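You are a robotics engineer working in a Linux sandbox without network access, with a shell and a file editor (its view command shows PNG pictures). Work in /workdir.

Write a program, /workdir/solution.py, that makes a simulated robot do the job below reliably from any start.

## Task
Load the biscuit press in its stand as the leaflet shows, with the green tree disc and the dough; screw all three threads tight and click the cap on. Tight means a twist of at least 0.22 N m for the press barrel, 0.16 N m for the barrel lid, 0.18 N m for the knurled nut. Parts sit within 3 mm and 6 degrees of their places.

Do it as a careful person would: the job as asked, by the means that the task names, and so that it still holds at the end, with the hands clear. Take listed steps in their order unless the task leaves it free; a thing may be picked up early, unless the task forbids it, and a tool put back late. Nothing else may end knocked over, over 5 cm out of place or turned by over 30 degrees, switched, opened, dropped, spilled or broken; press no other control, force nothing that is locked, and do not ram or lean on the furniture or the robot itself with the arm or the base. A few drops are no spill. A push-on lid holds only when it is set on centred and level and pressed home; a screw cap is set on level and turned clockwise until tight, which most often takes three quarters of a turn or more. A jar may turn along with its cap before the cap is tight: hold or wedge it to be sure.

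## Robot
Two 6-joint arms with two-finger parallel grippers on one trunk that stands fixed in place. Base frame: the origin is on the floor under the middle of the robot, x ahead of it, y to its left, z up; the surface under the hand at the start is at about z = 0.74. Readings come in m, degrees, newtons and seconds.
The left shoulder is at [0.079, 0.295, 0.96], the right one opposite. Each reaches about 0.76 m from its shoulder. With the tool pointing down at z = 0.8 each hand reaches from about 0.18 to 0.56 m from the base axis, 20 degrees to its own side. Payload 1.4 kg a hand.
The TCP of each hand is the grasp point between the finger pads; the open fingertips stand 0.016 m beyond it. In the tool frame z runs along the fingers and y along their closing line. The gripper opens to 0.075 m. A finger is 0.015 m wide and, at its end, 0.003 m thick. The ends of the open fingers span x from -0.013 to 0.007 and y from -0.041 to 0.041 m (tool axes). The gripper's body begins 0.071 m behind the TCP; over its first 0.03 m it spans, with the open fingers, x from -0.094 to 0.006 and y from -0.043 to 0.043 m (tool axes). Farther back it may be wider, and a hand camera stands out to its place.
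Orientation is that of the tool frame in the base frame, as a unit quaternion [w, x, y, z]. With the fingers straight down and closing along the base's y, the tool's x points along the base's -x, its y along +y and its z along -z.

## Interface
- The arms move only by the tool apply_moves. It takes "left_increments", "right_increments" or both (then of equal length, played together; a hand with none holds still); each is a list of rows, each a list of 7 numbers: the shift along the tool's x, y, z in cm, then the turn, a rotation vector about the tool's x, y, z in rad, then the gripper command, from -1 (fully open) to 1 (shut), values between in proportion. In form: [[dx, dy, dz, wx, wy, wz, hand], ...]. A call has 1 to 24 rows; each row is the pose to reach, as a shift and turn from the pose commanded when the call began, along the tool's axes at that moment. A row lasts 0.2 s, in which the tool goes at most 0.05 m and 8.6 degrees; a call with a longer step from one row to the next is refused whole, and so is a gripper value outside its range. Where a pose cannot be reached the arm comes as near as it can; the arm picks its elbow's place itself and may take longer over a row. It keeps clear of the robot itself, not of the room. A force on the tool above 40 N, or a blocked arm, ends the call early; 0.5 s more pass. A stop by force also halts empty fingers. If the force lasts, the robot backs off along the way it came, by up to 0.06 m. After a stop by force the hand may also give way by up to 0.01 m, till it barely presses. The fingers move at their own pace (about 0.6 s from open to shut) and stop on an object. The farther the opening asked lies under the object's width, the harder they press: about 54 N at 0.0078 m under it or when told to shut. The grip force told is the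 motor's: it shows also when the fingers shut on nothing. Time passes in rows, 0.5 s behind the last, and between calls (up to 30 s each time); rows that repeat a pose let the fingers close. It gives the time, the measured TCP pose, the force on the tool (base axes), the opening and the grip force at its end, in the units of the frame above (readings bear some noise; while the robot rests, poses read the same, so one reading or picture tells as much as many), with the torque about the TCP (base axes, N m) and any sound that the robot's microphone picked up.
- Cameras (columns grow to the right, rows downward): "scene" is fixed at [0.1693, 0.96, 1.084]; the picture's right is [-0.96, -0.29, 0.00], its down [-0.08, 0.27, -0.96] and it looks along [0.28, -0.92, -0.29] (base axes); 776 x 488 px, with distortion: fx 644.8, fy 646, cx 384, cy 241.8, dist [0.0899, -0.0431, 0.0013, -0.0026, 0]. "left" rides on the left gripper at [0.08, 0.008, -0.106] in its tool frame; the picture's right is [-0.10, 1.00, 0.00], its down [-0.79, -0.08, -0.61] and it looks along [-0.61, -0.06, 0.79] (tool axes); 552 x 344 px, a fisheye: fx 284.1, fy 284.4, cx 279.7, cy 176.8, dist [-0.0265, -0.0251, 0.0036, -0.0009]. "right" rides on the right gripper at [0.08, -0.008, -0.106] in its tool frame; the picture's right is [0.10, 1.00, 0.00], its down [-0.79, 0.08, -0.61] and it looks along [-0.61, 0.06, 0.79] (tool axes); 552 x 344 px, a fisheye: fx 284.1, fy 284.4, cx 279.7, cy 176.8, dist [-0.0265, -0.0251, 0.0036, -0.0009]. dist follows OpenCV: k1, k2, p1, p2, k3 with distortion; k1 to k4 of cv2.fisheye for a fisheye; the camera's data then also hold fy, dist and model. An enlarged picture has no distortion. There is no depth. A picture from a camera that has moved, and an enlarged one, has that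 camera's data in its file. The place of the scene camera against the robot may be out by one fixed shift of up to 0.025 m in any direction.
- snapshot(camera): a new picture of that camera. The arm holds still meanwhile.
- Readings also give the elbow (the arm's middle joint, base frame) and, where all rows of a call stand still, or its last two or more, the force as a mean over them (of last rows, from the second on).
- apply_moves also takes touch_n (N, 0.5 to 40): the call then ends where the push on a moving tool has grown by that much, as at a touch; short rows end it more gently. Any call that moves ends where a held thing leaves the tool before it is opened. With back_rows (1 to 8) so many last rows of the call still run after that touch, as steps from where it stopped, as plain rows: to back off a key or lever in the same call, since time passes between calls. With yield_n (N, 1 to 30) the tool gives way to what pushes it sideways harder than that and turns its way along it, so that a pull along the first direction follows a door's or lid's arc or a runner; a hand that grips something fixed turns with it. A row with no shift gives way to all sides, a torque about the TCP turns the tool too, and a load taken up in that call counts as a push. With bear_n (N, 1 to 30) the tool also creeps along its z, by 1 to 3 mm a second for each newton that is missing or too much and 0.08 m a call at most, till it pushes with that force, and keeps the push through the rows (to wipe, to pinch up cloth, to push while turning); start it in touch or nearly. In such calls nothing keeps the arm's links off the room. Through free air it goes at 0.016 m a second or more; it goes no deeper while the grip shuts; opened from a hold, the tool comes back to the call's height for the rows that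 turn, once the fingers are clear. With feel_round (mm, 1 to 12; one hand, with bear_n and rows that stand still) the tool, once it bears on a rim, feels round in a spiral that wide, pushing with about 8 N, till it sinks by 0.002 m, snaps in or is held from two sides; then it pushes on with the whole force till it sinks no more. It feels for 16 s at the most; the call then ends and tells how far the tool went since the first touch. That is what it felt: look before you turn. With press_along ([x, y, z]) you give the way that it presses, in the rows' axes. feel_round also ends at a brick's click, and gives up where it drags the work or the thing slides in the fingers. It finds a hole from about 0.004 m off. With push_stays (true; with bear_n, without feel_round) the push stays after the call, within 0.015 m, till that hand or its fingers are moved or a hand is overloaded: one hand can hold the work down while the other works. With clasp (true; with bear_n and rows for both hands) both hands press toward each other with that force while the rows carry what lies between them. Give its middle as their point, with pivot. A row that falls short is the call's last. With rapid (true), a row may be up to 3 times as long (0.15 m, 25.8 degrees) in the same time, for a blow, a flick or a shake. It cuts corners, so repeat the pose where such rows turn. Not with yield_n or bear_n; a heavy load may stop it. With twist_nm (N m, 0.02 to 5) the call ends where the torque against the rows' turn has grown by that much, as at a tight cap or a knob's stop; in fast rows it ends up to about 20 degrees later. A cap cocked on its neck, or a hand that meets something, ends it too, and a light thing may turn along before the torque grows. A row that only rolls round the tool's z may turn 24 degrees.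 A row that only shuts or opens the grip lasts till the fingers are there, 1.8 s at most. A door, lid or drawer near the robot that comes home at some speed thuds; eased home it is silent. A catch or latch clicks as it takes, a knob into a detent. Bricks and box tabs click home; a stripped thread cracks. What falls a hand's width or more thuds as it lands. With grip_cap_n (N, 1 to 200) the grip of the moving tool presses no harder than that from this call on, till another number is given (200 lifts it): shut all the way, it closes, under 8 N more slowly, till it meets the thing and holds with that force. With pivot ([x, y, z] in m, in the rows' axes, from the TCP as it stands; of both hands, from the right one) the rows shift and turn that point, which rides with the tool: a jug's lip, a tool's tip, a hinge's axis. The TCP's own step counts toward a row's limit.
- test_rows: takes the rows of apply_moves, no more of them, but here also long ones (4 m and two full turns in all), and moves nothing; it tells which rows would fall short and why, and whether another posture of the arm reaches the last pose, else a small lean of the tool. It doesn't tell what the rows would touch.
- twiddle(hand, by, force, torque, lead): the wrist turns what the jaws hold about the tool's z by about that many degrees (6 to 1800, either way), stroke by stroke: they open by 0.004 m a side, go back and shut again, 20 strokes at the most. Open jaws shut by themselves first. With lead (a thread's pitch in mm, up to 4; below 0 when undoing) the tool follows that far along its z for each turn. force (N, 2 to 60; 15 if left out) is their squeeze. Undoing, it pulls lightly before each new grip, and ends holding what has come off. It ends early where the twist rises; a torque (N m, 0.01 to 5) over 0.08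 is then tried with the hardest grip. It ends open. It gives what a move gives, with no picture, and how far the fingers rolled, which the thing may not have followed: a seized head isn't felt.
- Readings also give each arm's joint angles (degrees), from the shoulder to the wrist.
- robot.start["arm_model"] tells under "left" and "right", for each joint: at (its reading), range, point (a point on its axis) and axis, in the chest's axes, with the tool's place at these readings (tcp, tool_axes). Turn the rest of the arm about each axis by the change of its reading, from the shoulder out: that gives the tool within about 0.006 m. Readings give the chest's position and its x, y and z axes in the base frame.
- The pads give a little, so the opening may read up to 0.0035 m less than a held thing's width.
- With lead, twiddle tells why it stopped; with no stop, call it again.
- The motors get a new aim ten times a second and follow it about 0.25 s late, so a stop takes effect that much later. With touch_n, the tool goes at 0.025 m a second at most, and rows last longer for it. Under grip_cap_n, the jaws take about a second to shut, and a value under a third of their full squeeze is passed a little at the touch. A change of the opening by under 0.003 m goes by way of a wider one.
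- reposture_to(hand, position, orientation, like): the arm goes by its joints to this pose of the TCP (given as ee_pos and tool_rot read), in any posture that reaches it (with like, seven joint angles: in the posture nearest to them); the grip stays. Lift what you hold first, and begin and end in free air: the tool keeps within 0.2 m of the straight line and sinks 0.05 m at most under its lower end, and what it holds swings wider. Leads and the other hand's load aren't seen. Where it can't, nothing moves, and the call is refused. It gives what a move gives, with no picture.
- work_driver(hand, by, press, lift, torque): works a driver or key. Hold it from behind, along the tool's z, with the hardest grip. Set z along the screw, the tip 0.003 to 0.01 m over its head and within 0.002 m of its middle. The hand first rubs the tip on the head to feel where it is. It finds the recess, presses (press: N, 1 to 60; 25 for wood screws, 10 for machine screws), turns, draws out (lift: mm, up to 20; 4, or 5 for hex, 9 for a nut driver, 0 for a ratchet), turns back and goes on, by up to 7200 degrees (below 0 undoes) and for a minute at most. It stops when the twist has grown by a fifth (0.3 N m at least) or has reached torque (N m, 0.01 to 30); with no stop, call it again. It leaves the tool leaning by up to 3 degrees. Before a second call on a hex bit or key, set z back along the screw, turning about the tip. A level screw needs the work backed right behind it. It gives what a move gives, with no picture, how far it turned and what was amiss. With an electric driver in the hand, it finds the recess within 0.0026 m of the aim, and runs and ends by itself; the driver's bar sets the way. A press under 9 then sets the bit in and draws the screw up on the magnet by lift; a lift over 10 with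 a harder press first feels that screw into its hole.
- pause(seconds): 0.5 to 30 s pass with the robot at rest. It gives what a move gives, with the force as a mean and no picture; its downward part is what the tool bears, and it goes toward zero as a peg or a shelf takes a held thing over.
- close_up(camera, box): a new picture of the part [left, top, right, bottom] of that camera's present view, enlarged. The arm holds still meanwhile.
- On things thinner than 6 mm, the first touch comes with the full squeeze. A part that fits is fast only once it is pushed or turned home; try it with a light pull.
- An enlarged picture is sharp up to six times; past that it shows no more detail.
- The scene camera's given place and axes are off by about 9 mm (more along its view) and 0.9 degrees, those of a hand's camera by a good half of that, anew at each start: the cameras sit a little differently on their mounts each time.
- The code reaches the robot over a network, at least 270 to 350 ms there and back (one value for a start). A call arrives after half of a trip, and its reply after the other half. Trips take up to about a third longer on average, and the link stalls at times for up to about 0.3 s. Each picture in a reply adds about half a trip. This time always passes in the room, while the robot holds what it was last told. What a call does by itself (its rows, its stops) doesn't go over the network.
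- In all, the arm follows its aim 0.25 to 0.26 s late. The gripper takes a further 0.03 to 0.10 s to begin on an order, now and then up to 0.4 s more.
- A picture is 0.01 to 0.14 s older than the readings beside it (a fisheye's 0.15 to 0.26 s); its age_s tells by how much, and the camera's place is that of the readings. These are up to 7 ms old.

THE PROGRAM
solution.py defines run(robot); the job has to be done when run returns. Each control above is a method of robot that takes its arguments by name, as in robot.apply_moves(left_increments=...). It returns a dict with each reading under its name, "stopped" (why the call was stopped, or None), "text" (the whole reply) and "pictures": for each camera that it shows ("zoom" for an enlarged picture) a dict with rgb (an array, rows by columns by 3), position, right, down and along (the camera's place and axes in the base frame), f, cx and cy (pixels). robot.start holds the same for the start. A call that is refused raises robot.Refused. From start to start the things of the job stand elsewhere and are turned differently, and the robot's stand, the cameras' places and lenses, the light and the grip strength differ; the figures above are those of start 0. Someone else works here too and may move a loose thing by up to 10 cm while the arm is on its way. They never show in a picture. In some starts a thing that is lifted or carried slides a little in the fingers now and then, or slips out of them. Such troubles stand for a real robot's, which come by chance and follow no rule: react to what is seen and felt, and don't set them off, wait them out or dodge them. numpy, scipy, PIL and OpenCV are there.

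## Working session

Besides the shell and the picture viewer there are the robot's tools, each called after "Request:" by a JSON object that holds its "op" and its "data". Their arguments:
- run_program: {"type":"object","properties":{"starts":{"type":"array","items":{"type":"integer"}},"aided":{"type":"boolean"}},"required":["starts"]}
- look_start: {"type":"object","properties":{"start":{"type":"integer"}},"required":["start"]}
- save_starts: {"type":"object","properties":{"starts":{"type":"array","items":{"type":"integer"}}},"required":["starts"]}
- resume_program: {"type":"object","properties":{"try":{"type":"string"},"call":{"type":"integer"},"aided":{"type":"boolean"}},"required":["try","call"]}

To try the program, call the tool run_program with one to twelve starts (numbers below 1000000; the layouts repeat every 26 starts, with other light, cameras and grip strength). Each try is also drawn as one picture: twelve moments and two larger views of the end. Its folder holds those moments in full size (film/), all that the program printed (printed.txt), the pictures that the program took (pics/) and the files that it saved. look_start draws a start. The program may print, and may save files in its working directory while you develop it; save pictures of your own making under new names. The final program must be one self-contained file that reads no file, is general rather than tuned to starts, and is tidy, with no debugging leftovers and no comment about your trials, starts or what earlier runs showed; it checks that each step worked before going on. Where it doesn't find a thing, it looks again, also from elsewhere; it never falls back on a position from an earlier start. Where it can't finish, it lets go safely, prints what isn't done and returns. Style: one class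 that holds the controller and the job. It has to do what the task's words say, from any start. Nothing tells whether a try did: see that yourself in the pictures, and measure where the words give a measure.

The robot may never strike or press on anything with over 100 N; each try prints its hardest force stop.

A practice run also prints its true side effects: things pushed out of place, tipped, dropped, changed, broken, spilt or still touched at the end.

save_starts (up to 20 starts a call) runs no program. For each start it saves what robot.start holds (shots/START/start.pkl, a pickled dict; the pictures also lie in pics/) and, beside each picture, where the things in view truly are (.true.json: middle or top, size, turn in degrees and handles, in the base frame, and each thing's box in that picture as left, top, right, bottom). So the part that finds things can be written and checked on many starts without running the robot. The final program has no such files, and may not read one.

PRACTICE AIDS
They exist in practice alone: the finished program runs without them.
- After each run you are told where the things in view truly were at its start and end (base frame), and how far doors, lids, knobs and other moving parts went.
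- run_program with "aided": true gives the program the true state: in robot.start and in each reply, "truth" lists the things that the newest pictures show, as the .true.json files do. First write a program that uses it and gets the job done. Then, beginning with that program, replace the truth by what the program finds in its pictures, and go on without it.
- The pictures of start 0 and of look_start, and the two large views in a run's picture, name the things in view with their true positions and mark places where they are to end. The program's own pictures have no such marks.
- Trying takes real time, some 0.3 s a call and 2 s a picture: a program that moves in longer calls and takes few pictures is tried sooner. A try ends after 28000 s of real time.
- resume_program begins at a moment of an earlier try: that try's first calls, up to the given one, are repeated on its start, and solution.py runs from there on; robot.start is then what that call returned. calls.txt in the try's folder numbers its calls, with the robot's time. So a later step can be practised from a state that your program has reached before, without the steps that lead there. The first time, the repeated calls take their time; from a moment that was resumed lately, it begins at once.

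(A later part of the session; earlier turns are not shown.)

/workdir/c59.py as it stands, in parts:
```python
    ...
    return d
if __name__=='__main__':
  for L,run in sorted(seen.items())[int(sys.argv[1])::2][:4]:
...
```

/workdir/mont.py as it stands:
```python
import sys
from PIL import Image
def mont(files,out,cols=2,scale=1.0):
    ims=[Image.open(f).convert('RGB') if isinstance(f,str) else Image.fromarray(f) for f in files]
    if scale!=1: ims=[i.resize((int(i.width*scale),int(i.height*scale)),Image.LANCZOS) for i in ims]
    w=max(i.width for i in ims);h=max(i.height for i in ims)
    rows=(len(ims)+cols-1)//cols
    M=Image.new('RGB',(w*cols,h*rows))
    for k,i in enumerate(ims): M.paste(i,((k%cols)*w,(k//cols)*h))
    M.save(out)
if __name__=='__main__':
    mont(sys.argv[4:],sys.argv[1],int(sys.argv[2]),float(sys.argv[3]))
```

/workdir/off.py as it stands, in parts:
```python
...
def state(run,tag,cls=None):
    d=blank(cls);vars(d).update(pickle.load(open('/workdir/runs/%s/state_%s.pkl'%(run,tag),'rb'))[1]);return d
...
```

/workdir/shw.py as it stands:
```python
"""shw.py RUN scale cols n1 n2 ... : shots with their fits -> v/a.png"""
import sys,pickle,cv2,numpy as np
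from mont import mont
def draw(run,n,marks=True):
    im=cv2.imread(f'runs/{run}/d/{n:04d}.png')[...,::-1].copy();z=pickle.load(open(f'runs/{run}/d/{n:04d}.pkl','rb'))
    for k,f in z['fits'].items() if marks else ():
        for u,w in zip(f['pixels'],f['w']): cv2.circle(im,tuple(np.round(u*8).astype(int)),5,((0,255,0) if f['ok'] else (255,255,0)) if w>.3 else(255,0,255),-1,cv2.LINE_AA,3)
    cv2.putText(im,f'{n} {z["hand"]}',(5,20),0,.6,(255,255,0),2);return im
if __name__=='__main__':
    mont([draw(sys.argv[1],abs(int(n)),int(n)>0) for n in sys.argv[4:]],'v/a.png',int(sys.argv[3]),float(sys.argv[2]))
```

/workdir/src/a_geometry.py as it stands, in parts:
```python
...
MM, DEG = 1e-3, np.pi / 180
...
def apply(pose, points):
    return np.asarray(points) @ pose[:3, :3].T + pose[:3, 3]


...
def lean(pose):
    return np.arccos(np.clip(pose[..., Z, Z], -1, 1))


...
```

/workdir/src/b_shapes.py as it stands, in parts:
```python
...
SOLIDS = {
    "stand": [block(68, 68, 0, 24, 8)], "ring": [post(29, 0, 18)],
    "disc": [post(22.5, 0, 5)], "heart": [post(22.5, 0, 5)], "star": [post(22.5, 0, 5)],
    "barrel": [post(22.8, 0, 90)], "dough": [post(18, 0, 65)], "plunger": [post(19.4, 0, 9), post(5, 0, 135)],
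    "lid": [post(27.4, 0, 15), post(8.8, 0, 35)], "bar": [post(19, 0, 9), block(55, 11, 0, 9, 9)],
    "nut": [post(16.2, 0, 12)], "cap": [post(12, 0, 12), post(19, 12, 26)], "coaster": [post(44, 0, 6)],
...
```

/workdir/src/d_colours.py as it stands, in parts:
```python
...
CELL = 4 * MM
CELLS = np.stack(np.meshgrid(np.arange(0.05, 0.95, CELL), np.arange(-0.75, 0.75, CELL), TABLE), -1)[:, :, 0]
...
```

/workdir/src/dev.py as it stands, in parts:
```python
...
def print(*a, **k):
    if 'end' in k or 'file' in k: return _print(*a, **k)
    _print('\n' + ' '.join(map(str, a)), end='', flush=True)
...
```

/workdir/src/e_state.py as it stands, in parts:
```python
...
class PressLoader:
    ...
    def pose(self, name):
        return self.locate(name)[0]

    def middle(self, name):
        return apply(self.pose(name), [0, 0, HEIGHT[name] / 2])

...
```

Request:
{"op": "run_program", "data": {"starts": [188,194,195,196,198,199,200,201,202,203,204,220], "aided": true}}

```text
start 188: the program ran to its end; ended at 1270 s after 649 calls; force stops 0; side effects: none; picture: runs/049_start188/film.png
truly, at the start (base frame, m): filling stand middle [0.467, 0.117, 0.752], turned 27.0 degrees; disc ring middle [0.365, 0.339, 0.749], turned 58.0 degrees; tree disc middle [0.565, 0.392, 0.76], turned -77.0 degrees; chilled dough roll middle [0.459, 0.338, 0.772], turned -53.0 degrees; press plunger middle [0.604, 0.088, 0.807], turned 147.0 degrees; finger bar middle [0.518, -0.135, 0.744], turned 53.0 degrees; press barrel middle [0.624, 0.212, 0.785], turned -17.0 degrees; barrel lid middle [0.423, -0.317, 0.757], turned -47.0 degrees; knurled nut middle [0.322, 0.018, 0.746], turned 71.0 degrees; push cap middle [0.351, -0.126, 0.753], turned 50.0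 degrees; dough coaster middle [0.4, 0.475, 0.743], turned -90.0 degrees; heart disc middle [0.583, 0.316, 0.76], turned -77.0 degrees; disc rest middle [0.565, 0.392, 0.749], turned -77.0 degrees; star disc middle [0.548, 0.468, 0.76], turned -77.0 degrees
truly, at the end (base frame, m): filling stand middle [0.467, 0.117, 0.752], turned 27.0 degrees; disc ring middle [0.467, 0.117, 0.763], turned 24.0 degrees; chilled dough roll middle [0.468, 0.116, 0.795], turned -86.0 degrees; press plunger middle [0.468, 0.117, 0.895], turned 157.0 degrees; finger bar middle [0.467, 0.117, 0.863], turned 117.0 degrees; press barrel middle [0.467, 0.117, 0.808], turned 134.0 degrees; barrel lid middle [0.467, 0.117, 0.861], turned 155.0 degrees; knurled nut middle [0.467, 0.117, 0.873], turned 69.0 degrees; push cap middle [0.468, 0.117, 0.964], turned 77.0 degrees; dough coaster middle [0.4, 0.475, 0.743], turned -90.0 degrees; star disc middle [0.548, 0.468, 0.76], turned -77.0 degrees; disc rest middle [0.565, 0.392, 0.749], turned -77.0 degrees; heart disc middle [0.583, 0.316, 0.76], turned -77.0 degrees
calls 649 pics 164 real 1477 in calls 1315

start 194: the program ran to its end; ended at 1513 s after 729 calls; force stops 0; side effects: none; picture: runs/049_start194/film.png
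truly, at the start (base frame, m): filling stand middle [0.527, 0.046, 0.752], turned 35.0 degrees; disc ring middle [0.242, 0.108, 0.749], turned -139.0 degrees; tree disc middle [0.338, 0.245, 0.76], turned -38.0 degrees; chilled dough roll middle [0.36, -0.042, 0.772], turned 122.0 degrees; press plunger middle [0.519, -0.13, 0.807], turned 11.0 degrees; finger bar middle [0.754, -0.304, 0.744], turned 64.0 degrees; press barrel middle [0.5, 0.213, 0.785], turned -54.0 degrees; barrel lid middle [0.529, -0.243, 0.757], turned 101.0 degrees; knurled nut middle [0.685, -0.214, 0.746], turned 110.0 degrees; push cap middle [0.406, -0.152, 0.753], turned -76.0 degrees; heart disc middle [0.4, 0.197, 0.76], turned -38.0 degrees; disc rest middle [0.338, 0.245, 0.749], turned -38.0 degrees; star disc middle [0.277, 0.294, 0.76], turned -38.0 degrees; dough coaster middle [0.159, 0.194, 0.743], turned -45.0 degrees; biscuit press leaflet middle [0.644, 0.32, 0.873], turned -48.0 degrees
truly, at the end (base frame, m): filling stand middle [0.527, 0.046, 0.752], turned 35.0 degrees; disc ring middle [0.527, 0.046, 0.763], turned 93.0 degrees; chilled dough roll middle [0.527, 0.045, 0.795], turned 115.0 degrees; press plunger middle [0.528, 0.047, 0.895], turned 27.0 degrees; finger bar middle [0.528, 0.047, 0.863], turned 133.0 degrees; press barrel middle [0.527, 0.046, 0.808], turned 95.0 degrees; barrel lid middle [0.527, 0.046, 0.861], turned -56.0 degrees; knurled nut middle [0.527, 0.046, 0.873], turned 126.0 degrees; push cap middle [0.528, 0.047, 0.964], turned -50.0 degrees; star disc middle [0.277, 0.294, 0.76], turned -38.0 degrees; disc rest middle [0.338, 0.245, 0.749], turned -38.0 degrees; heart disc middle [0.4, 0.197, 0.76], turned -38.0 degrees; dough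 coaster middle [0.159, 0.194, 0.743], turned -45.0 degrees; biscuit press leaflet middle [0.644, 0.32, 0.873], turned -48.0 degrees
calls 729 pics 174 real 1655 in calls 1412

start 195: the program ran to its end; ended at 223 s after 91 calls; force stops 0; side effects: none; picture: runs/049_start195/film.png
truly, at the start (base frame, m): filling stand middle [0.426, 0.029, 0.752], turned -6.0 degrees; disc ring middle [0.584, 0.007, 0.749], turned -159.0 degrees; tree disc middle [0.475, 0.257, 0.76], turned -99.0 degrees; chilled dough roll middle [0.276, 0.268, 0.772], turned -7.0 degrees; press plunger middle [0.648, -0.122, 0.807], turned -86.0 degrees; finger bar middle [0.454, -0.299, 0.744], turned 175.0 degrees; press barrel middle [0.577, 0.272, 0.785], turned 103.0 degrees; barrel lid middle [0.314, 0.187, 0.757], turned -139.0 degrees; knurled nut middle [0.398, -0.177, 0.746], turned -139.0 degrees; push cap middle [0.622, -0.207, 0.753], turned -147.0 degrees; heart disc middle [0.462, 0.18, 0.76], turned -99.0 degrees; disc rest middle [0.475, 0.257, 0.749], turned -99.0 degrees; star disc middle [0.487, 0.333, 0.76], turned -99.0 degrees; dough coaster middle [0.35, 0.425, 0.743], turned -90.0 degrees
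truly, at the end (base frame, m): filling stand middle [0.426, 0.029, 0.752], turned -6.0 degrees; disc ring middle [0.584, 0.007, 0.749], turned -159.0 degrees; tree disc middle [0.475, 0.257, 0.76], turned -99.0 degrees; chilled dough roll middle [0.276, 0.268, 0.772], turned -7.0 degrees; press plunger middle [0.648, -0.122, 0.807], turned -86.0 degrees; finger bar middle [0.454, -0.299, 0.744], turned 175.0 degrees; press barrel middle [0.577, 0.272, 0.785], turned 103.0 degrees; barrel lid middle [0.314, 0.187, 0.757], turned -139.0 degrees; knurled nut middle [0.398, -0.177, 0.746], turned -139.0 degrees; push cap middle [0.622, -0.207, 0.753], turned -147.0 degrees; star disc middle [0.487, 0.333, 0.76], turned -99.0 degrees; disc rest middle [0.475, 0.257, 0.749], turned -99.0 degrees; heart disc middle [0.462, 0.18, 0.76], turned -99.0 degrees
calls 91 pics 35 real 331 in calls 122

start 196: the program ran to its end; ended at 1210 s after 619 calls; force stops 0; side effects: none; picture: runs/049_start196/film.png
truly, at the start (base frame, m): filling stand middle [0.423, 0.158, 0.752], turned 80.0 degrees; disc ring middle [0.503, 0.326, 0.749], turned 36.0 degrees; tree disc middle [0.72, 0.36, 0.76], turned -93.0 degrees; chilled dough roll middle [0.362, 0.535, 0.772], turned -143.0 degrees; press plunger middle [0.453, -0.046, 0.807], turned -81.0 degrees; finger bar middle [0.486, -0.232, 0.744], turned -175.0 degrees; press barrel middle [0.653, 0.169, 0.785], turned -143.0 degrees; barrel lid middle [0.554, 0.19, 0.757], turned -159.0 degrees; knurled nut middle [0.368, -0.099, 0.746], turned 75.0 degrees; push cap middle [0.546, -0.037, 0.753], turned 178.0 degrees; dough coaster middle [0.45, 0.475, 0.743], turned -90.0 degrees
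truly, at the end (base frame, m): filling stand middle [0.422, 0.159, 0.752], turned 80.0 degrees; disc ring middle [0.422, 0.159, 0.763], turned 17.0 degrees; tree disc middle [0.422, 0.158, 0.76], turned -148.0 degrees; chilled dough roll middle [0.421, 0.16, 0.795], turned 154.0 degrees; press plunger middle [0.422, 0.159, 0.895], turned -61.0 degrees; finger bar middle [0.423, 0.158, 0.863], turned 170.0 degrees; press barrel middle [0.422, 0.159, 0.808], turned 14.0 degrees; barrel lid middle [0.422, 0.159, 0.861], turned 34.0 degrees; knurled nut middle [0.422, 0.159, 0.873], turned 99.0 degrees; push cap middle [0.422, 0.159, 0.964], turned -173.0 degrees; dough coaster middle [0.45, 0.475, 0.743], turned -90.0 degrees
calls 619 pics 152 real 1361 in calls 1187

start 198: the program ran to its end; ended at 925 s after 457 calls; force stops 0; side effects: none; picture: runs/049_start198/film.png
truly, at the start (base frame, m): filling stand middle [0.4, 0.029, 0.752], turned 47.0 degrees; disc ring middle [0.277, 0.241, 0.749], turned -178.0 degrees; tree disc middle [0.508, 0.319, 0.76], turned -90.0 degrees; chilled dough roll middle [0.387, 0.514, 0.772], turned -31.0 degrees; press plunger middle [0.596, 0.135, 0.807], turned 140.0 degrees; finger bar middle [0.603, 0.057, 0.744], turned 173.0 degrees; press barrel middle [0.399, 0.221, 0.785], turned -138.0 degrees; barrel lid middle [0.358, -0.134, 0.757], turned 65.0 degrees; knurled nut middle [0.472, -0.269, 0.746], turned 114.0 degrees; push cap middle [0.562, -0.273, 0.753], turned 79.0 degrees; heart disc middle [0.508, 0.241, 0.76], turned -90.0 degrees; disc rest middle [0.508, 0.319, 0.749], turned -90.0 degrees; dough coaster middle [0.35, 0.425, 0.743], turned -90.0 degrees; star disc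 middle [0.508, 0.397, 0.76], turned -90.0 degrees
truly, at the end (base frame, m): filling stand middle [0.399, 0.03, 0.752], turned 46.0 degrees; disc ring middle [0.399, 0.03, 0.763], turned 164.0 degrees; tree disc middle [0.399, 0.029, 0.76], turned -98.0 degrees; chilled dough roll middle [0.399, 0.029, 0.795], turned -107.0 degrees; press plunger middle [0.399, 0.03, 0.895], turned 114.0 degrees; finger bar middle [0.603, 0.057, 0.744], turned 173.0 degrees; press barrel middle [0.399, 0.03, 0.808], turned 13.0 degrees; barrel lid middle [0.399, 0.03, 0.861], turned -110.0 degrees; knurled nut middle [0.472, -0.269, 0.746], turned 114.0 degrees; push cap middle [0.562, -0.273, 0.753], turned 79.0 degrees; dough coaster middle [0.35, 0.425, 0.743], turned -90.0 degrees; star disc middle [0.508, 0.397, 0.76], turned -90.0 degrees; disc rest middle [0.508, 0.319, 0.749], turned -90.0 degrees; heart disc middle [0.508, 0.241, 0.76], turned -90.0 degrees
calls 457 pics 129 real 924 in calls 707

start 199: the program ran to its end; ended at 1299 s after 644 calls; force stops 0; side effects: none; picture: runs/049_start199/film.png
truly, at the start (base frame, m): filling stand middle [0.524, -0.142, 0.752], turned -75.0 degrees; disc ring middle [0.435, 0.003, 0.749], turned 133.0 degrees; tree disc middle [0.559, 0.178, 0.76], turned -82.0 degrees; chilled dough roll middle [0.326, 0.335, 0.772], turned -170.0 degrees; press plunger middle [0.394, -0.343, 0.807], turned 22.0 degrees; finger bar middle [0.544, -0.396, 0.744], turned 90.0 degrees; press barrel middle [0.362, -0.162, 0.785], turned 72.0 degrees; barrel lid middle [0.35, -0.424, 0.757], turned 17.0 degrees; knurled nut middle [0.637, -0.288, 0.746], turned 108.0 degrees; push cap middle [0.734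, -0.331, 0.753], turned 140.0 degrees; dough coaster middle [0.4, 0.275, 0.743], turned -90.0 degrees; heart disc middle [0.57, 0.101, 0.76], turned -82.0 degrees; disc rest middle [0.559, 0.178, 0.749], turned -82.0 degrees; star disc middle [0.549, 0.256, 0.76], turned -82.0 degrees
truly, at the end (base frame, m): filling stand middle [0.524, -0.142, 0.752], turned -76.0 degrees; disc ring middle [0.524, -0.142, 0.763], turned 162.0 degrees; tree disc middle [0.523, -0.142, 0.76], turned -94.0 degrees; chilled dough roll middle [0.523, -0.144, 0.795], turned 133.0 degrees; press plunger middle [0.524, -0.142, 0.895], turned 15.0 degrees; finger bar middle [0.524, -0.141, 0.863], turned -166.0 degrees; press barrel middle [0.524, -0.142, 0.808], turned -117.0 degrees; barrel lid middle [0.524, -0.142, 0.861], turned -83.0 degrees; knurled nut middle [0.524, -0.142, 0.873], turned 115.0 degrees; push cap middle [0.524, -0.142, 0.964], turned 163.0 degrees; dough coaster middle [0.4, 0.275, 0.743], turned -90.0 degrees; star disc middle [0.549, 0.256, 0.76], turned -82.0 degrees
calls 644 pics 163 real 1441 in calls 1254

start 200: the program ran to its end; ended at 1248 s after 622 calls; force stops 0; side effects: none; picture: runs/049_start200/film.png
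truly, at the start (base frame, m): filling stand middle [0.362, 0.1, 0.752], turned -176.0 degrees; disc ring middle [0.444, -0.086, 0.749], turned 61.0 degrees; tree disc middle [0.591, 0.113, 0.76], turned -95.0 degrees; chilled dough roll middle [0.313, 0.284, 0.772], turned 35.0 degrees; press plunger middle [0.474, 0.006, 0.807], turned 97.0 degrees; finger bar middle [0.376, -0.477, 0.744], turned -150.0 degrees; press barrel middle [0.491, 0.191, 0.785], turned -27.0 degrees; barrel lid middle [0.639, -0.303, 0.757], turned 89.0 degrees; knurled nut middle [0.511, -0.303, 0.746], turned -47.0 degrees; push cap middle [0.649, -0.1, 0.753], turned -5.0 degrees; dough coaster middle [0.4, 0.275, 0.743], turned -90.0 degrees; heart disc middle [0.584, 0.036, 0.76], turned -95.0 degrees; disc rest middle [0.591, 0.113, 0.749], turned -95.0 degrees; star disc middle [0.597, 0.191, 0.76], turned -95.0 degrees
truly, at the end (base frame, m): filling stand middle [0.362, 0.1, 0.752], turned -177.0 degrees; disc ring middle [0.362, 0.1, 0.763], turned 121.0 degrees; tree disc middle [0.361, 0.1, 0.76], turned -114.0 degrees; chilled dough roll middle [0.361, 0.102, 0.795], turned 19.0 degrees; press plunger middle [0.362, 0.101, 0.895], turned 110.0 degrees; finger bar middle [0.362, 0.101, 0.863], turned -85.0 degrees; press barrel middle [0.362, 0.1, 0.808], turned 111.0 degrees; barrel lid middle [0.362, 0.1, 0.861], turned -20.0 degrees; knurled nut middle [0.362, 0.1, 0.873], turned 8.0 degrees; push cap middle [0.362, 0.101, 0.964], turned 48.0 degrees; dough coaster middle [0.4, 0.275, 0.743], turned -90.0 degrees
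calls 622 pics 151 real 1383 in calls 1207

start 201: the program ran to its end; ended at 1183 s after 566 calls; force stops 0; side effects: none; picture: runs/049_start201/film.png
truly, at the start (base frame, m): filling stand middle [0.388, 0.042, 0.752], turned 102.0 degrees; disc ring middle [0.392, 0.225, 0.749], turned 47.0 degrees; tree disc middle [0.574, 0.248, 0.76], turned -83.0 degrees; chilled dough roll middle [0.439, 0.451, 0.758], turned -30.0 degrees; press plunger middle [0.302, -0.157, 0.807], turned -160.0 degrees; finger bar middle [0.407, -0.279, 0.744], turned -131.0 degrees; press barrel middle [0.301, 0.201, 0.785], turned -64.0 degrees; barrel lid middle [0.593, -0.01, 0.757], turned -164.0 degrees; knurled nut middle [0.315, -0.25, 0.746], turned 163.0 degrees; push cap middle [0.468, -0.145, 0.753], turned -154.0 degrees; dough coaster middle [0.392, 0.371, 0.743], turned -75.0 degrees; heart disc middle [0.583, 0.17, 0.76], turned -83.0 degrees; disc rest middle [0.574, 0.248, 0.749], turned -83.0 degrees; star disc middle [0.565, 0.325, 0.76], turned -83.0 degrees
truly, at the end (base frame, m): filling stand middle [0.388, 0.042, 0.752], turned 102.0 degrees; disc ring middle [0.388, 0.042, 0.763], turned 39.0 degrees; tree disc middle [0.387, 0.042, 0.76], turned -94.0 degrees; chilled dough roll middle [0.388, 0.042, 0.795], turned -178.0 degrees; press plunger middle [0.388, 0.041, 0.895], turned -131.0 degrees; finger bar middle [0.388, 0.042, 0.863], turned -168.0 degrees; press barrel middle [0.388, 0.042, 0.808], turned 82.0 degrees; barrel lid middle [0.388, 0.042, 0.861], turned 27.0 degrees; knurled nut middle [0.388, 0.042, 0.873], turned -163.0 degrees; push cap middle [0.388, 0.041, 0.964], turned -132.0 degrees; dough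 coaster middle [0.392, 0.371, 0.743], turned -75.0 degrees; star disc middle [0.565, 0.325, 0.76], turned -83.0 degrees; disc rest middle [0.574, 0.248, 0.749], turned -83.0 degrees
calls 566 pics 145 real 1279 in calls 1098

start 202: the program ran to its end; ended at 1305 s after 654 calls; force stops 0; side effects: none; picture: runs/049_start202/film.png
truly, at the start (base frame, m): filling stand middle [0.459, -0.099, 0.752], turned -176.0 degrees; disc ring middle [0.364, 0.044, 0.749], turned -66.0 degrees; tree disc middle [0.57, 0.16, 0.76], turned -90.0 degrees; chilled dough roll middle [0.493, 0.33, 0.772], turned 112.0 degrees; press plunger middle [0.314, -0.141, 0.807], turned -30.0 degrees; finger bar middle [0.377, -0.459, 0.744], turned -55.0 degrees; press barrel middle [0.476, 0.047, 0.785], turned -158.0 degrees; barrel lid middle [0.428, -0.266, 0.757], turned 145.0 degrees; knurled nut middle [0.319, -0.253, 0.746], turned 78.0 degrees; push cap middle [0.407, -0.341, 0.753], turned 175.0 degrees; dough coaster middle [0.4, 0.275, 0.743], turned -90.0 degrees; biscuit press leaflet middle [0.727, -0.168, 0.873], turned -88.0 degrees; star disc middle [0.57, 0.238, 0.76], turned -90.0 degrees
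truly, at the end (base frame, m): filling stand middle [0.459, -0.097, 0.752], turned -178.0 degrees; disc ring middle [0.459, -0.097, 0.763], turned -60.0 degrees; tree disc middle [0.459, -0.098, 0.76], turned -92.0 degrees; chilled dough roll middle [0.458, -0.098, 0.795], turned 55.0 degrees; press plunger middle [0.459, -0.097, 0.895], turned -20.0 degrees; finger bar middle [0.458, -0.097, 0.863], turned 93.0 degrees; press barrel middle [0.459, -0.097, 0.808], turned -9.0 degrees; barrel lid middle [0.459, -0.097, 0.861], turned -37.0 degrees; knurled nut middle [0.459, -0.097, 0.873], turned 63.0 degrees; push cap middle [0.459, -0.097, 0.964], turned -154.0 degrees; dough coaster middle [0.4, 0.275, 0.743], turned -90.0 degrees; star disc middle [0.57, 0.238, 0.76], turned -90.0 degrees
calls 654 pics 156 real 1478 in calls 1325

start 203: the program ran to its end; ended at 1386 s after 661 calls; force stops 0; side effects: none; picture: runs/049_start203/film.png
truly, at the start (base frame, m): filling stand middle [0.6, -0.064, 0.752], turned -97.0 degrees; disc ring middle [0.343, 0.071, 0.749], turned 178.0 degrees; tree disc middle [0.501, 0.171, 0.76], turned -94.0 degrees; chilled dough roll middle [0.656, 0.157, 0.772], turned 101.0 degrees; press plunger middle [0.323, -0.109, 0.807], turned 69.0 degrees; finger bar middle [0.518, -0.356, 0.744], turned 7.0 degrees; press barrel middle [0.362, 0.372, 0.785], turned 113.0 degrees; barrel lid middle [0.472, -0.009, 0.757], turned 4.0 degrees; knurled nut middle [0.352, -0.448, 0.746], turned 9.0 degrees; push cap middle [0.626, -0.343, 0.753], turned 124.0 degrees; dough coaster middle [0.4, 0.275, 0.743], turned -90.0 degrees; star disc middle [0.506, 0.249, 0.76], turned -94.0 degrees; heart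 disc middle [0.495, 0.093, 0.76], turned -94.0 degrees; disc rest middle [0.501, 0.171, 0.749], turned -94.0 degrees
truly, at the end (base frame, m): filling stand middle [0.6, -0.064, 0.752], turned -97.0 degrees; disc ring middle [0.6, -0.064, 0.763], turned 140.0 degrees; tree disc middle [0.6, -0.064, 0.76], turned -131.0 degrees; chilled dough roll middle [0.6, -0.066, 0.795], turned 75.0 degrees; press plunger middle [0.6, -0.064, 0.895], turned 78.0 degrees; finger bar middle [0.601, -0.064, 0.863], turned -8.0 degrees; press barrel middle [0.6, -0.064, 0.808], turned -169.0 degrees; barrel lid middle [0.6, -0.064, 0.861], turned 163.0 degrees; knurled nut middle [0.6, -0.064, 0.873], turned 72.0 degrees; push cap middle [0.6, -0.064, 0.964], turned 145.0 degrees; dough coaster middle [0.4, 0.275, 0.743], turned -90.0 degrees; star disc middle [0.506, 0.249, 0.76], turned -94.0 degrees; disc rest middle [0.501, 0.171, 0.749], turned -94.0 degrees; heart disc middle [0.495, 0.093, 0.76], turned -94.0 degrees
calls 661 pics 158 real 1539 in calls 1354

start 204: the program ran to its end; ended at 1291 s after 620 calls; force stops 0; side effects: none; picture: runs/049_start204/film.png
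truly, at the start (base frame, m): filling stand middle [0.405, -0.061, 0.752], turned 72.0 degrees; disc ring middle [0.444, 0.172, 0.749], turned 20.0 degrees; tree disc middle [0.579, 0.194, 0.76], turned -95.0 degrees; chilled dough roll middle [0.338, 0.324, 0.772], turned 160.0 degrees; press plunger middle [0.669, 0.057, 0.807], turned -31.0 degrees; finger bar middle [0.425, -0.381, 0.744], turned -50.0 degrees; press barrel middle [0.559, -0.014, 0.785], turned -102.0 degrees; barrel lid middle [0.555, -0.472, 0.757], turned 82.0 degrees; knurled nut middle [0.365, -0.27, 0.746], turned 155.0 degrees; push cap middle [0.554, -0.214, 0.753], turned 69.0 degrees; dough coaster middle [0.4, 0.275, 0.743], turned -90.0 degrees; heart disc middle [0.572, 0.116, 0.76], turned -95.0 degrees; disc rest middle [0.579, 0.194, 0.749], turned -95.0 degrees; star disc middle [0.586, 0.272, 0.76], turned -95.0 degrees
truly, at the end (base frame, m): filling stand middle [0.405, -0.061, 0.752], turned 72.0 degrees; disc ring middle [0.405, -0.061, 0.763], turned -50.0 degrees; tree disc middle [0.404, -0.061, 0.76], turned -109.0 degrees; chilled dough roll middle [0.404, -0.063, 0.795], turned 122.0 degrees; press plunger middle [0.406, -0.061, 0.895], turned -63.0 degrees; finger bar middle [0.405, -0.062, 0.863], turned -17.0 degrees; press barrel middle [0.405, -0.061, 0.808], turned 44.0 degrees; barrel lid middle [0.405, -0.061, 0.861], turned -32.0 degrees; knurled nut middle [0.405, -0.061, 0.873], turned 168.0 degrees; push cap middle [0.406, -0.061, 0.964], turned 102.0 degrees; dough coaster middle [0.4, 0.275, 0.743], turned -90.0 degrees; star disc middle [0.586, 0.272, 0.76], turned -95.0 degrees; disc rest middle [0.579, 0.194, 0.749], turned -95.0 degrees
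calls 620 pics 154 real 1398 in calls 1232

start 220: the program ran to its end; ended at 1328 s after 669 calls; force stops 0; side effects: none; picture: runs/049_start220/film.png
truly, at the start (base frame, m): filling stand middle [0.527, 0.046, 0.752], turned 35.0 degrees; disc ring middle [0.242, 0.108, 0.749], turned -139.0 degrees; tree disc middle [0.338, 0.245, 0.76], turned -38.0 degrees; chilled dough roll middle [0.36, -0.042, 0.772], turned 122.0 degrees; press plunger middle [0.519, -0.13, 0.807], turned 11.0 degrees; finger bar middle [0.754, -0.304, 0.744], turned 64.0 degrees; press barrel middle [0.5, 0.213, 0.785], turned -54.0 degrees; barrel lid middle [0.529, -0.243, 0.757], turned 101.0 degrees; knurled nut middle [0.685, -0.214, 0.746], turned 110.0 degrees; push cap middle [0.406, -0.152, 0.753], turned -76.0 degrees; star disc middle [0.277, 0.294, 0.76], turned -38.0 degrees; heart disc middle [0.4, 0.197, 0.76], turned -38.0 degrees; disc rest middle [0.338, 0.245, 0.749], turned -38.0 degrees; dough coaster middle [0.159, 0.194, 0.743], turned -45.0 degrees; biscuit press leaflet middle [0.644, 0.32, 0.873], turned -48.0 degrees
truly, at the end (base frame, m): filling stand middle [0.527, 0.047, 0.752], turned 35.0 degrees; disc ring middle [0.527, 0.047, 0.763], turned 153.0 degrees; chilled dough roll middle [0.528, 0.047, 0.795], turned 116.0 degrees; press plunger middle [0.527, 0.047, 0.895], turned 24.0 degrees; finger bar middle [0.527, 0.046, 0.863], turned -28.0 degrees; press barrel middle [0.527, 0.047, 0.808], turned 97.0 degrees; barrel lid middle [0.527, 0.047, 0.861], turned -58.0 degrees; knurled nut middle [0.527, 0.047, 0.873], turned 122.0 degrees; push cap middle [0.527, 0.047, 0.964], turned -51.0 degrees; star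 disc middle [0.277, 0.294, 0.76], turned -38.0 degrees; disc rest middle [0.338, 0.245, 0.749], turned -38.0 degrees; heart disc middle [0.4, 0.197, 0.76], turned -38.0 degrees; dough coaster middle [0.159, 0.194, 0.743], turned -45.0 degrees; biscuit press leaflet middle [0.644, 0.32, 0.873], turned -48.0 degrees
calls 669 pics 166 real 1469 in calls 1289
```

```bash
cd /workdir && ./lz 049_start194 049_start220 049_start198 | cut -c1-700; tail -25 runs/049_start195/log.txt | cut -c1-200
```

```text
##### 049_start194

ring@70: P r c3.0 p35 miss#80r miss#82r {Trying again: the ring is not where it was.} {#85 wide left ring} miss#88l {#89 wide left ring} D r c6.5 p40 {#107 wide left ring} P r c9.2 p43 miss#131l L[-0.9 -0.1 1.1] => [-1. -0. 13.9]
disc@137: P l c4.1 p35 L[-0.8 -0. 1.5] => [-0.8 -0.2 18. ]
barrel@172: P l c0.0 p50 L[0.5 0. 0. ] tw .24 .41 .38 .58 .02 => [0.5 -0.3 22.7]
dough@254: P r c0.4 p45 L[-0. -1.4 -0.4] grip[-2.1, -0.1, -3.2, -0.3, -0.1, 0.4] => [0. -1.6 22.7]
plunger@284: P r c0.0 p55 L[-0.2 0. 0.3] grip[1.4, 0.1, -3.7, 0.2, -0.9, -0.2] => [-0.3 -0.1 88.5]
lid@314: P r c0.6 p52 miss#337l L[-0.5 -1.4 -1.2] miss#353l L[-0.8 0. 0.5] tw .23 .26 .26 .31 .29 .34 .37 .62 .01 => [0. 0.2 103.3]
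bar@425: D r c9.5 p60 {#443 wide right bar} D r c8.9 p40 {#462 wide right bar} P r c8.0 p45 VIA P l c4.2 p48 FAIL[-1.7 2.3 -2.5] L[0. 0.7 1.5] L[-0.1 0.4 0.8] => [0.3 0.1 118.2]
nut@543: P r c2.5 p48 L[0.1 0.5 -1. ] L[-0.7 -0.3 -0. ] miss#661l tw .17 .28 .40 .32 .52 .02 => [0.2 -0.3 127.1]
cap@680: P l c0.6 p45 L[-0.2 -0. 0.6] {#718 heard: snap} => [0.2 0.1 211.4] {The press is loaded, its three threads are tight and the cap has clicked on.}
##### 049_start220

ring@65: P r c2.9 p35 L[-0.5 -0.1 -0.3] => [-0.3 -0.3 13.9]
disc@97: P l c3.9 p35 L[1.3 -0.1 2.6] => [0.7 -0.7 18.1]
barrel@132: P l c0.0 p50 L[-0.3 -0.4 0. ] tw .15 .31 .40 .57 .13 => [-0.5 0.1 23.1]
dough@216: P r c0.5 p45 L[0.2 -1. 1.8] => [0.8 -0.2 22.8]
plunger@252: P r c0.0 p55 miss#271l miss#279l L[0.4 -0.6 1.2] => [0.2 -0.1 88.4]
lid@287: P r c0.6 p52 L[-0.7 -0.2 -1.9] L[0. -0.5 0.5] tw .30 .22 .19 .28 .38 .28 .44 .69 .10 => [-0.2 0.1 103.3]
bar@397: D r c9.5 p60 {#415 wide right bar} P r c10.5 p51 VIA P l c5.8 p48 L[-0.3 -2.1 -2.1] L[-0.5 -0. -0.1] => [-0.8 0.2 118. ]
nut@484: P r c2.5 p48 L[-0.8 -0.1 0.5] L[-0.2 0.1 -0.1] miss#563l miss#604l tw .13 .20 .29 .32 .37 .51 -.06 => [-0.1 -0.2 127.1]
cap@616: P l c0.6 p45 L[-0.8 0.5 1.1] {#658 heard: snap} => [0.1 -0.1 211. ] {The press is loaded, its three threads are tight and the cap has clicked on.}
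##### 049_start198

ring@63: P r c2.9 p35 L[-0.6 0.3 0.6] => [-0.4 0.4 13.7]
disc@95: P l c4.0 p35 L[-0.1 -0.1 2.1] => [0. 0.3 18.1]
barrel@129: P r c0.0 p50 miss#155l L[-0.8 0.6 0.5] tw .21 .40 .38 .54 -.03 => [0.2 -0.5 22.7]
dough@223: P l c0.4 p45 L[-0.2 -0.4 -1.1] => [-0.6 -0.1 22.6]
plunger@252: P l c0.0 p55 L[-0.2 1. -0.1] => [0.6 0.9 89.2]
lid@286: P l c0.6 p52 miss#315r L[-0.4 0.5 -0.4] L[-0.5 -0.4 -0.4] tw .10 .19 .25 .19 .19 .27 .26 .28 .26 .39 .54 .12 => [-0. 0.1 103.4]
bar@410: miss#414l {#415 wide left bar} {#418 wide left bar} {Trying again: no grip on the bar can bring it to its place.} {Trying again: no grip on the bar can bring it to its place.} {Trying again: no grip on the bar can bring it to its place.} {Trying again: no grip on the bar can bring it to its place.} {Trying again: no grip on the bar can bring it to its place.} {Trying again: no grip on the bar can bring it to its place.} {Trying again: no grip on the bar can bring it to its place.} {Stopped: the bar could not be put in its place. Not done: bar, nut, cap.}
   #60 wide right
   #62 wide right
== checkpoint ring call 62 time 117.5 real 191
   #65l ring 0.50/0/1.3
   #66 wide left
Trying again: no grip on the ring can bring it to its place.
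   #69l ring 0.52/0/0.8
   #70 wide left
Trying again: no grip on the ring can bring it to its place.
   #73l ring 0.52/0/0.8
   #74 wide left
Trying again: no grip on the ring can bring it to its place.
   #77l ring 0.51/0/0.7
   #78 wide left
Trying again: no grip on the ring can bring it to its place.
   #81l ring 0.54/0/0.8
   #82 wide left
Trying again: no grip on the ring can bring it to its place.
   #85l ring 0.51/0/1.0
   #86 wide left
Trying again: no grip on the ring can bring it to its place.
   #89l ring 0.51/0/0.5
   #90 wide left
Trying again: no grip on the ring can bring it to its place.
Stopped: the ring could not be put in its place. Not done: ring, disc, barrel, dough, plunger, lid, bar, nut, cap.
```

```bash
cd /workdir && export OMP_NUM_THREADS=1 OPENBLAS_NUM_THREADS=1 && cat > c60.py <<'EOF'
from off import *
def draw(d):
    im=np.dstack([d.bare*120]*3).astype(np.uint8).copy()
    px=lambda p:((p[...,:2]-CELLS[0,0,:2])/CELL).round().astype(np.int32)
    for n in d.things:
        s=SOLIDS[n][0];c=apply(d.pose(n),np.array([[s[0],s[1],0],[-s[0],s[1],0],[-s[0],-s[1],0],[s[0],-s[1],0]]))
        cv2.polylines(im,[px(c)],True,(0,0,255) if n=='leaflet' or 'wall' in n else (0,255,0),1)
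    return np.rot90(im,1)[:, ::-1]
if __name__=='__main__':
    ims=[]
    for r in sorted(glob.glob('runs/%s_*'%sys.argv[1])):
        d=state(r[5:],'ring');im=draw(d).copy();cv2.putText(im,r[-3:],(5,20),0,.6,(255,255,0));ims.append(im)
    while len(ims)%4: ims.append(ims[0]*0)
    cv2.imwrite('v/a.png',np.vstack([np.hstack(ims[i:i+4]) for i in range(0,len(ims),4)]))
EOF
python3 c60.py 049
```

```text
(no output)
```

View /workdir/v/a.png

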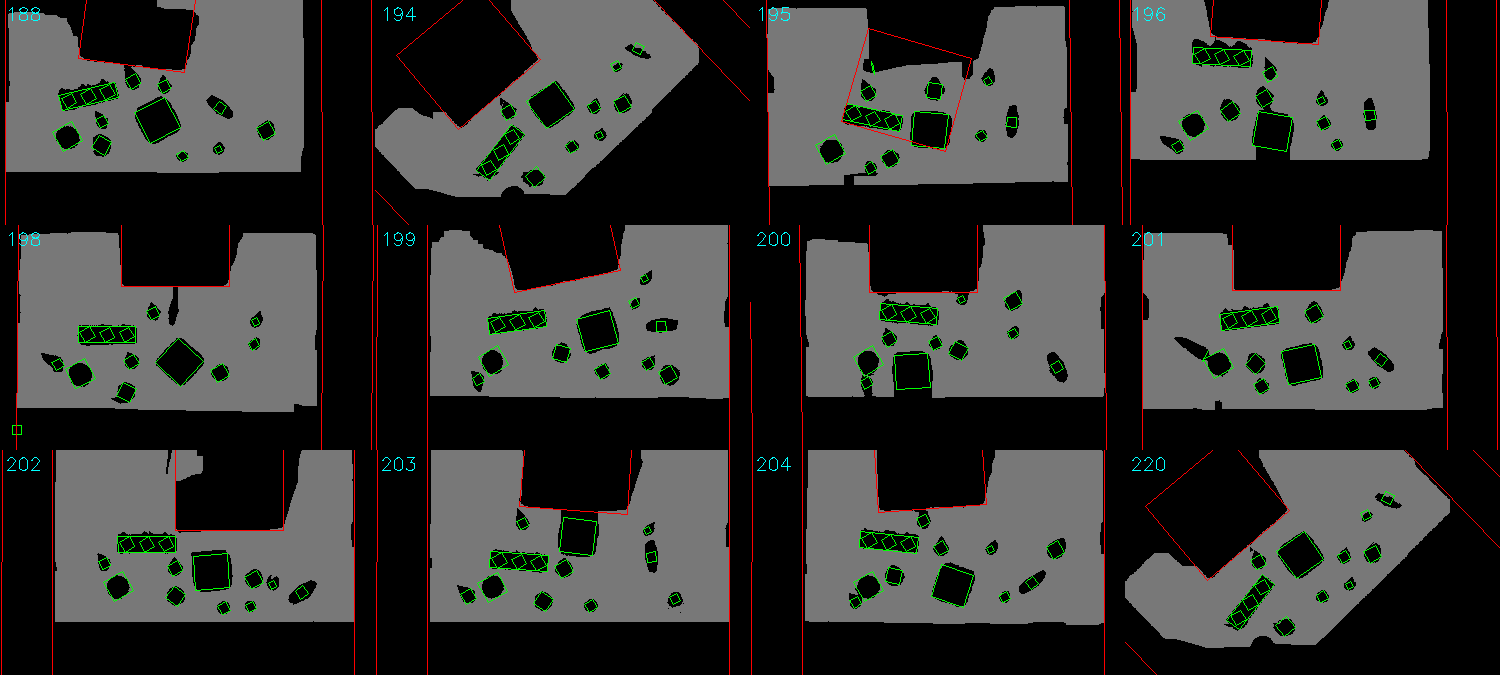

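```bash
cd /workdir && head -60 runs/049_start195/log.txt | tr '\n' ' ' | sed 's/ \+/ /g' | cut -c1-1500; echo; grep -a -n "bar" runs/049_start198/log.txt | head -30 | tr '\n' ' ' | sed 's/ \+/ /g' | cut -c1-900; ls runs/049_start195/d/w*.png | head -7 | xargs python3 mont.py v/a.png 3 1
```

```text
 #7l left 0.73/5/9.7 #9l left 0.77/0/0.2 #11 wide left stand ring disc barrel dough plunger lid bar nut cap #12l stand 0.80/0/0.6 stand 0.80/0/0.6 #14l stand 0.78/2/2.9 #16l stand 0.79/1/1.0 #18l stand 0.79/1/1.8 #20l stand 0.81/2/1.5 #22 wide left ring disc barrel dough plunger lid bar nut cap #23l heart 0.83/0/1.7 #24l disc 0.85/0/0.5 #25l nut 0.63/1/4.6 #28l bar 0.60/9/6.7 #29l plunger 0.61/3/1.3 #30l barrel 0.70/0/0.1 #32l ring 0.57/0/0.3 #34 wide left dough lid cap #35l star 0.85/13/19.9 #36l lid 0.56/1/1.2 #37l coaster 0.52/6/6.8 #38l dough 0.78/0/1.3 #39l cap 0.65/1/8.2 #41 wide left #45r right 0.74/3/8.5 #47r right 0.83/2/1.4 #50r stand 0.69/0/0.2 stand 0.69/0/0.2 #52r stand 0.80/4/3.4 #54r stand 0.65/1/1.4 #56r stand 0.74/1/1.0 #58 wide right #60 wide right #62 wide right == checkpoint ring call 62 time 117.5 real 191 #65l ring 0.50/0/1.3 #66 wide left Trying again: no grip on the ring can bring it to its place. #69l ring 0.52/0/0.8 #70 wide left Trying again: no grip on the ring can bring it to its place. #73l ring 0.52/0/0.8 #74 wide left Trying again: no grip on the ring can bring it to its place. #77l ring 0.51/0/0.7 #78 wide left Trying again: no grip on the ring can bring it to its place. #81l ring 0.54/0/0.8 #82 wide left Trying again: no grip on the ring can bring it to its place. #85l ring 0.51/0/1.0 #86 wide left Trying again: no grip on the ring can bring it to its place. #89l ring 0.51/0/0.5 #90 wide left Trying again: no grip on the ring can bring it to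 

4: #11 wide left stand ring disc barrel dough plunger lid bar nut cap 10: #22 wide left ring disc barrel dough plunger lid bar nut cap 17: #34 wide left ring barrel dough bar 21: #38l bar 0.40/1/9.9 22: #39l barrel 0.78/0/2.2 70:== checkpoint barrel call 129 time 237.3 real 296 71: #132l barrel 0.75/2/1.8 73:PICK barrel right cost 0.0 pitch 50 at [399.01 221.73 740.04] tilt 0 74: #137r barrel 0.54/1/0.9 75: #140r barrel 0.60/1/0.7 s2.0 s3.1 s3.3 s2.4 77:== checkpoint barrel_held call 147 time 286.5 real 321 78: #150r stand 0.84/1/0.7 ring 0.52/3/0.5 barrel 0.63/1/1.2 79: #151l stand 0.75/2/1.4 ring 0.50/2/0.6 barrel 0.47/0/1.0 s2.4 s1.3 80: #154r stand 0.87/1/0.7 ring 0.56/1/0.3 barrel 0.53/0/0.7 81: #155l MISS-stand 0.09/1/0.5 MISS-ring 0.20/0/0.6 MISS-barrel 0.29/1/2.3 82:LOWER barrel ring True [-0.4 0.3 4.6] true [0. 1.] [-0.8 0.6 0.5] lean 0.0 grip [ 1.5 0.5 -0.4 0. -0.4 0.1] [0.1, 0
```

View /workdir/v/a.png

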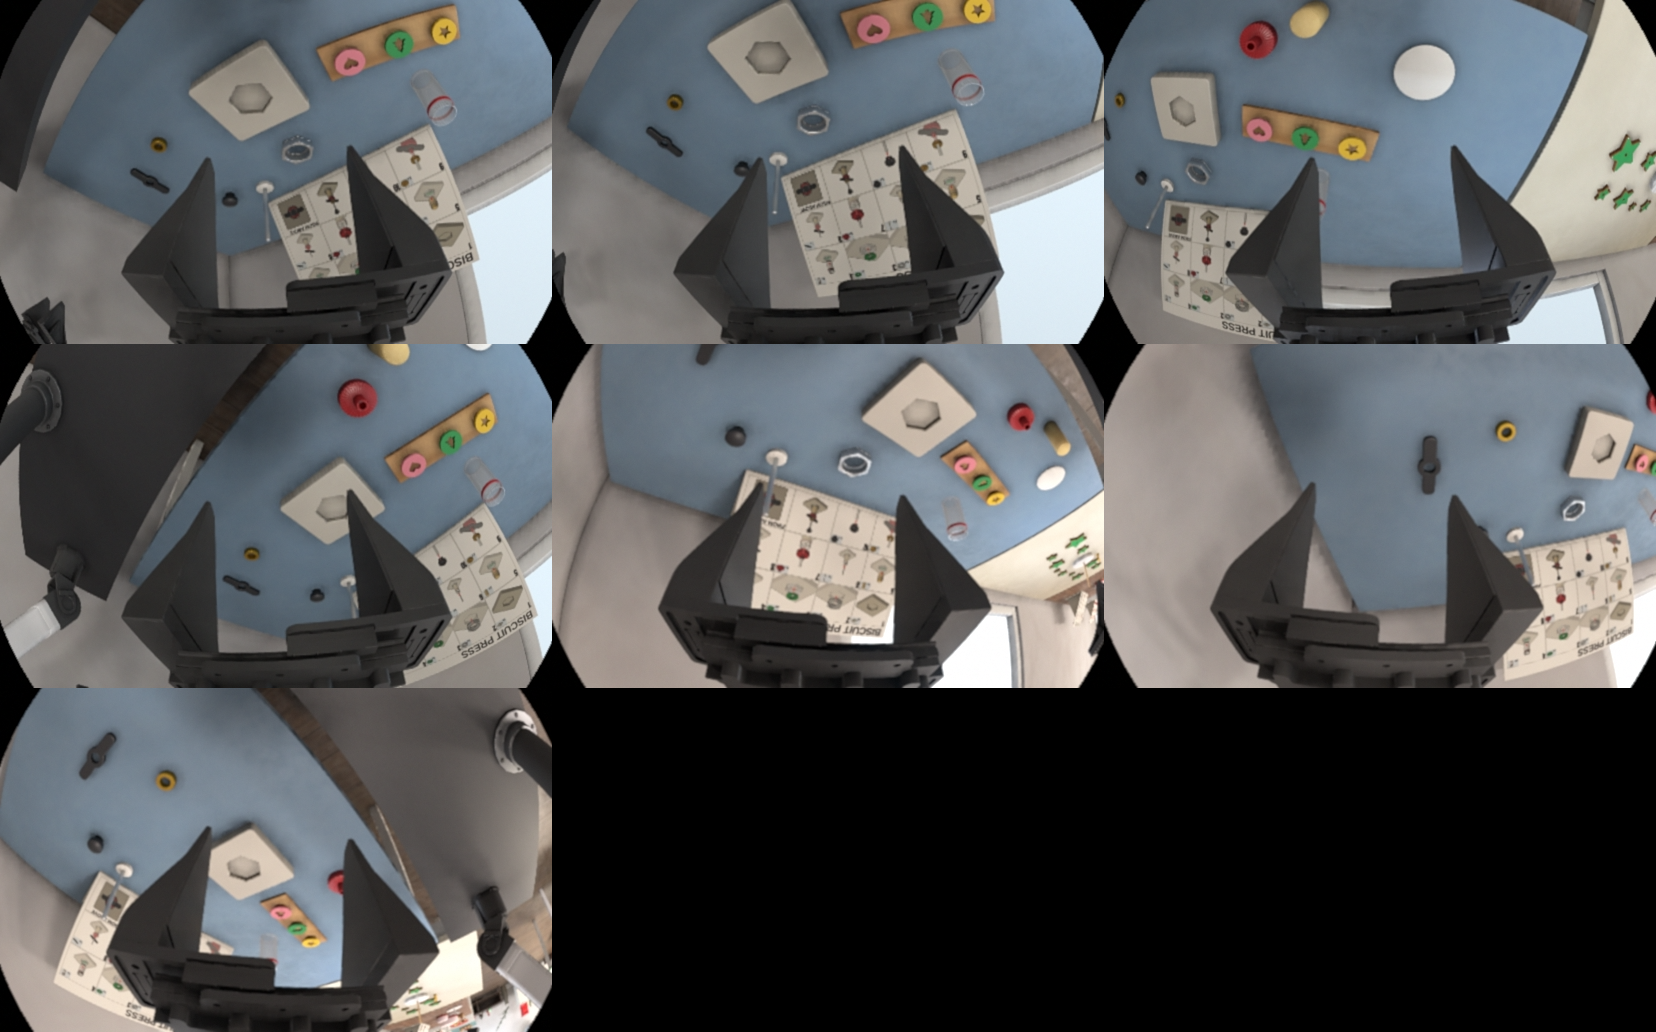

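```bash
cd /workdir && export OMP_NUM_THREADS=1 OPENBLAS_NUM_THREADS=1 && cat > /tmp/q.py <<'EOF'
from off import *
d=state('049_start195','ring')
for n in d.things: print(n,d.middle(n).round(3),round(lean(d.pose(n))/DEG),end='; ')
print()
d=state('049_start198','bar')
for n in ['bar','plunger','leaflet']: print(n,d.middle(n).round(3),round(lean(d.pose(n))/DEG),end='; ')
EOF
PYTHONPATH=. python3 /tmp/q.py; echo; grep -a -A22 "checkpoint bar call" runs/049_start198/log.txt | tr '\n' ' ' | sed 's/ \+/ /g'; python3 shw.py 049_start195 0.6 29 && cp v/a.png /tmp/s1.png; python3 shw.py 049_start198 0.6 38 419; python3 - <<'EOF'
import cv2,numpy as np
a=cv2.imread('/tmp/s1.png');b=cv2.imread('/workdir/v/a.png');w=cv2.imread('/workdir/runs/049_start198/d/w0034.png')[:a.shape[0]]
cv2.imwrite('/workdir/v/a.png',np.hstack([a[:,:a.shape[0]],b[:,:2*a.shape[0]],w]))
EOF
```

```text
== checkpoint bar call 410 time 795.7 real 787 #414l MISS-bar 0.30/1/0.5 #415 wide left bar #418 wide left bar #420l bar 0.72/2/14.4 Trying again: no grip on the bar can bring it to its place. #423l bar 0.73/3/2.6 #424 wide left #425l star 0.89/2/2.1 #426l bar 0.78/1/0.5 Trying again: no grip on the bar can bring it to its place. #429l bar 0.80/1/0.2 #430 wide left #431l star 0.89/0/1.3 #432l bar 0.80/1/0.2 Trying again: no grip on the bar can bring it to its place. #435l bar 0.81/0/0.2 #436 wide left #437l star 0.90/0/0.4 #438l bar 0.81/1/0.2 Trying again: no grip on the bar can bring it to its place. #441l bar 0.81/1/0.3 #442 wide left Traceback (most recent call last):
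  File "/tmp/q.py", line 1, in <module>
    from off import *
  File "/workdir/off.py", line 3, in <module>
    exec(compile(''.join(open(f).read() for f in sorted(glob.glob('/workdir/src/[a-z]_*.py')))+open('/workdir/src/dev.py').read().split('class Spy')[0],'prog','exec'))
    ~~~~^^^^^^^^^^^^^^^^^^^^^^^^^^^^^^^^^^^^^^^^^^^^^^^^^^^^^^^^^^^^^^^^^^^^^^^^^^^^^^^^^^^^^^^^^^^^^^^^^^^^^^^^^^^^^^^^^^^^^^^^^^^^^^^^^^^^^^^^^^^^^^^^^^^^^^^^^^^^^^^
  File "prog", line 12, in <module>
    def zoom(f):
    ^^^^^^^^^^
ModuleNotFoundError: No module named 'cv2'
Traceback (most recent call last):
  File "/workdir/shw.py", line 10, in <module>
    mont([draw(sys.argv[1],abs(int(n)),int(n)>0) for n in sys.argv[4:]],'v/a.png',int(sys.argv[3]),float(sys.argv[2]))
    ~~~~^^^^^^^^^^^^^^^^^^^^^^^^^^^^^^^^^^^^^^^^^^^^^^^^^^^^^^^^^^^^^^^^^^^^^^^^^^^^^^^^^^^^^^^^^^^^^^^^^^^^^^^^^^^^^^
  File "/workdir/mont.py", line 6, in mont
    w=max(i.width for i in ims);h=max(i.height for i in ims)
ValueError: max() iterable argument is empty
[ WARN:0@0.024] global loadsave.cpp:275 findDecoder imread_('runs/049_start198/d/0419.png'): can't open/read file: check file path/integrity
Traceback (most recent call last):
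  File "/workdir/shw.py", line 10, in <module>
    mont([draw(sys.argv[1],abs(int(n)),int(n)>0) for n in sys.argv[4:]],'v/a.png',int(sys.argv[3]),float(sys.argv[2]))
          ~~~~^^^^^^^^^^^^^^^^^^^^^^^^^^^^^^^^^^
  File "/workdir/shw.py", line 5, in draw
    im=cv2.imread(f'runs/{run}/d/{n:04d}.png')[...,::-1].copy();z=pickle.load(open(f'runs/{run}/d/{n:04d}.pkl','rb'))
       ~~~~~~~~~~~~~~~~~~~~~~~~~~~~~~~~~~~~~~~^^^^^^^^^^
TypeError: 'NoneType' object is not subscriptable
[ WARN:0@0.007] global loadsave.cpp:275 findDecoder imread_('/tmp/s1.png'): can't open/read file: check file path/integrity
Traceback (most recent call last):
  File "<stdin>", line 2, in <module>
AttributeError: 'NoneType' object has no attribute 'shape'
```

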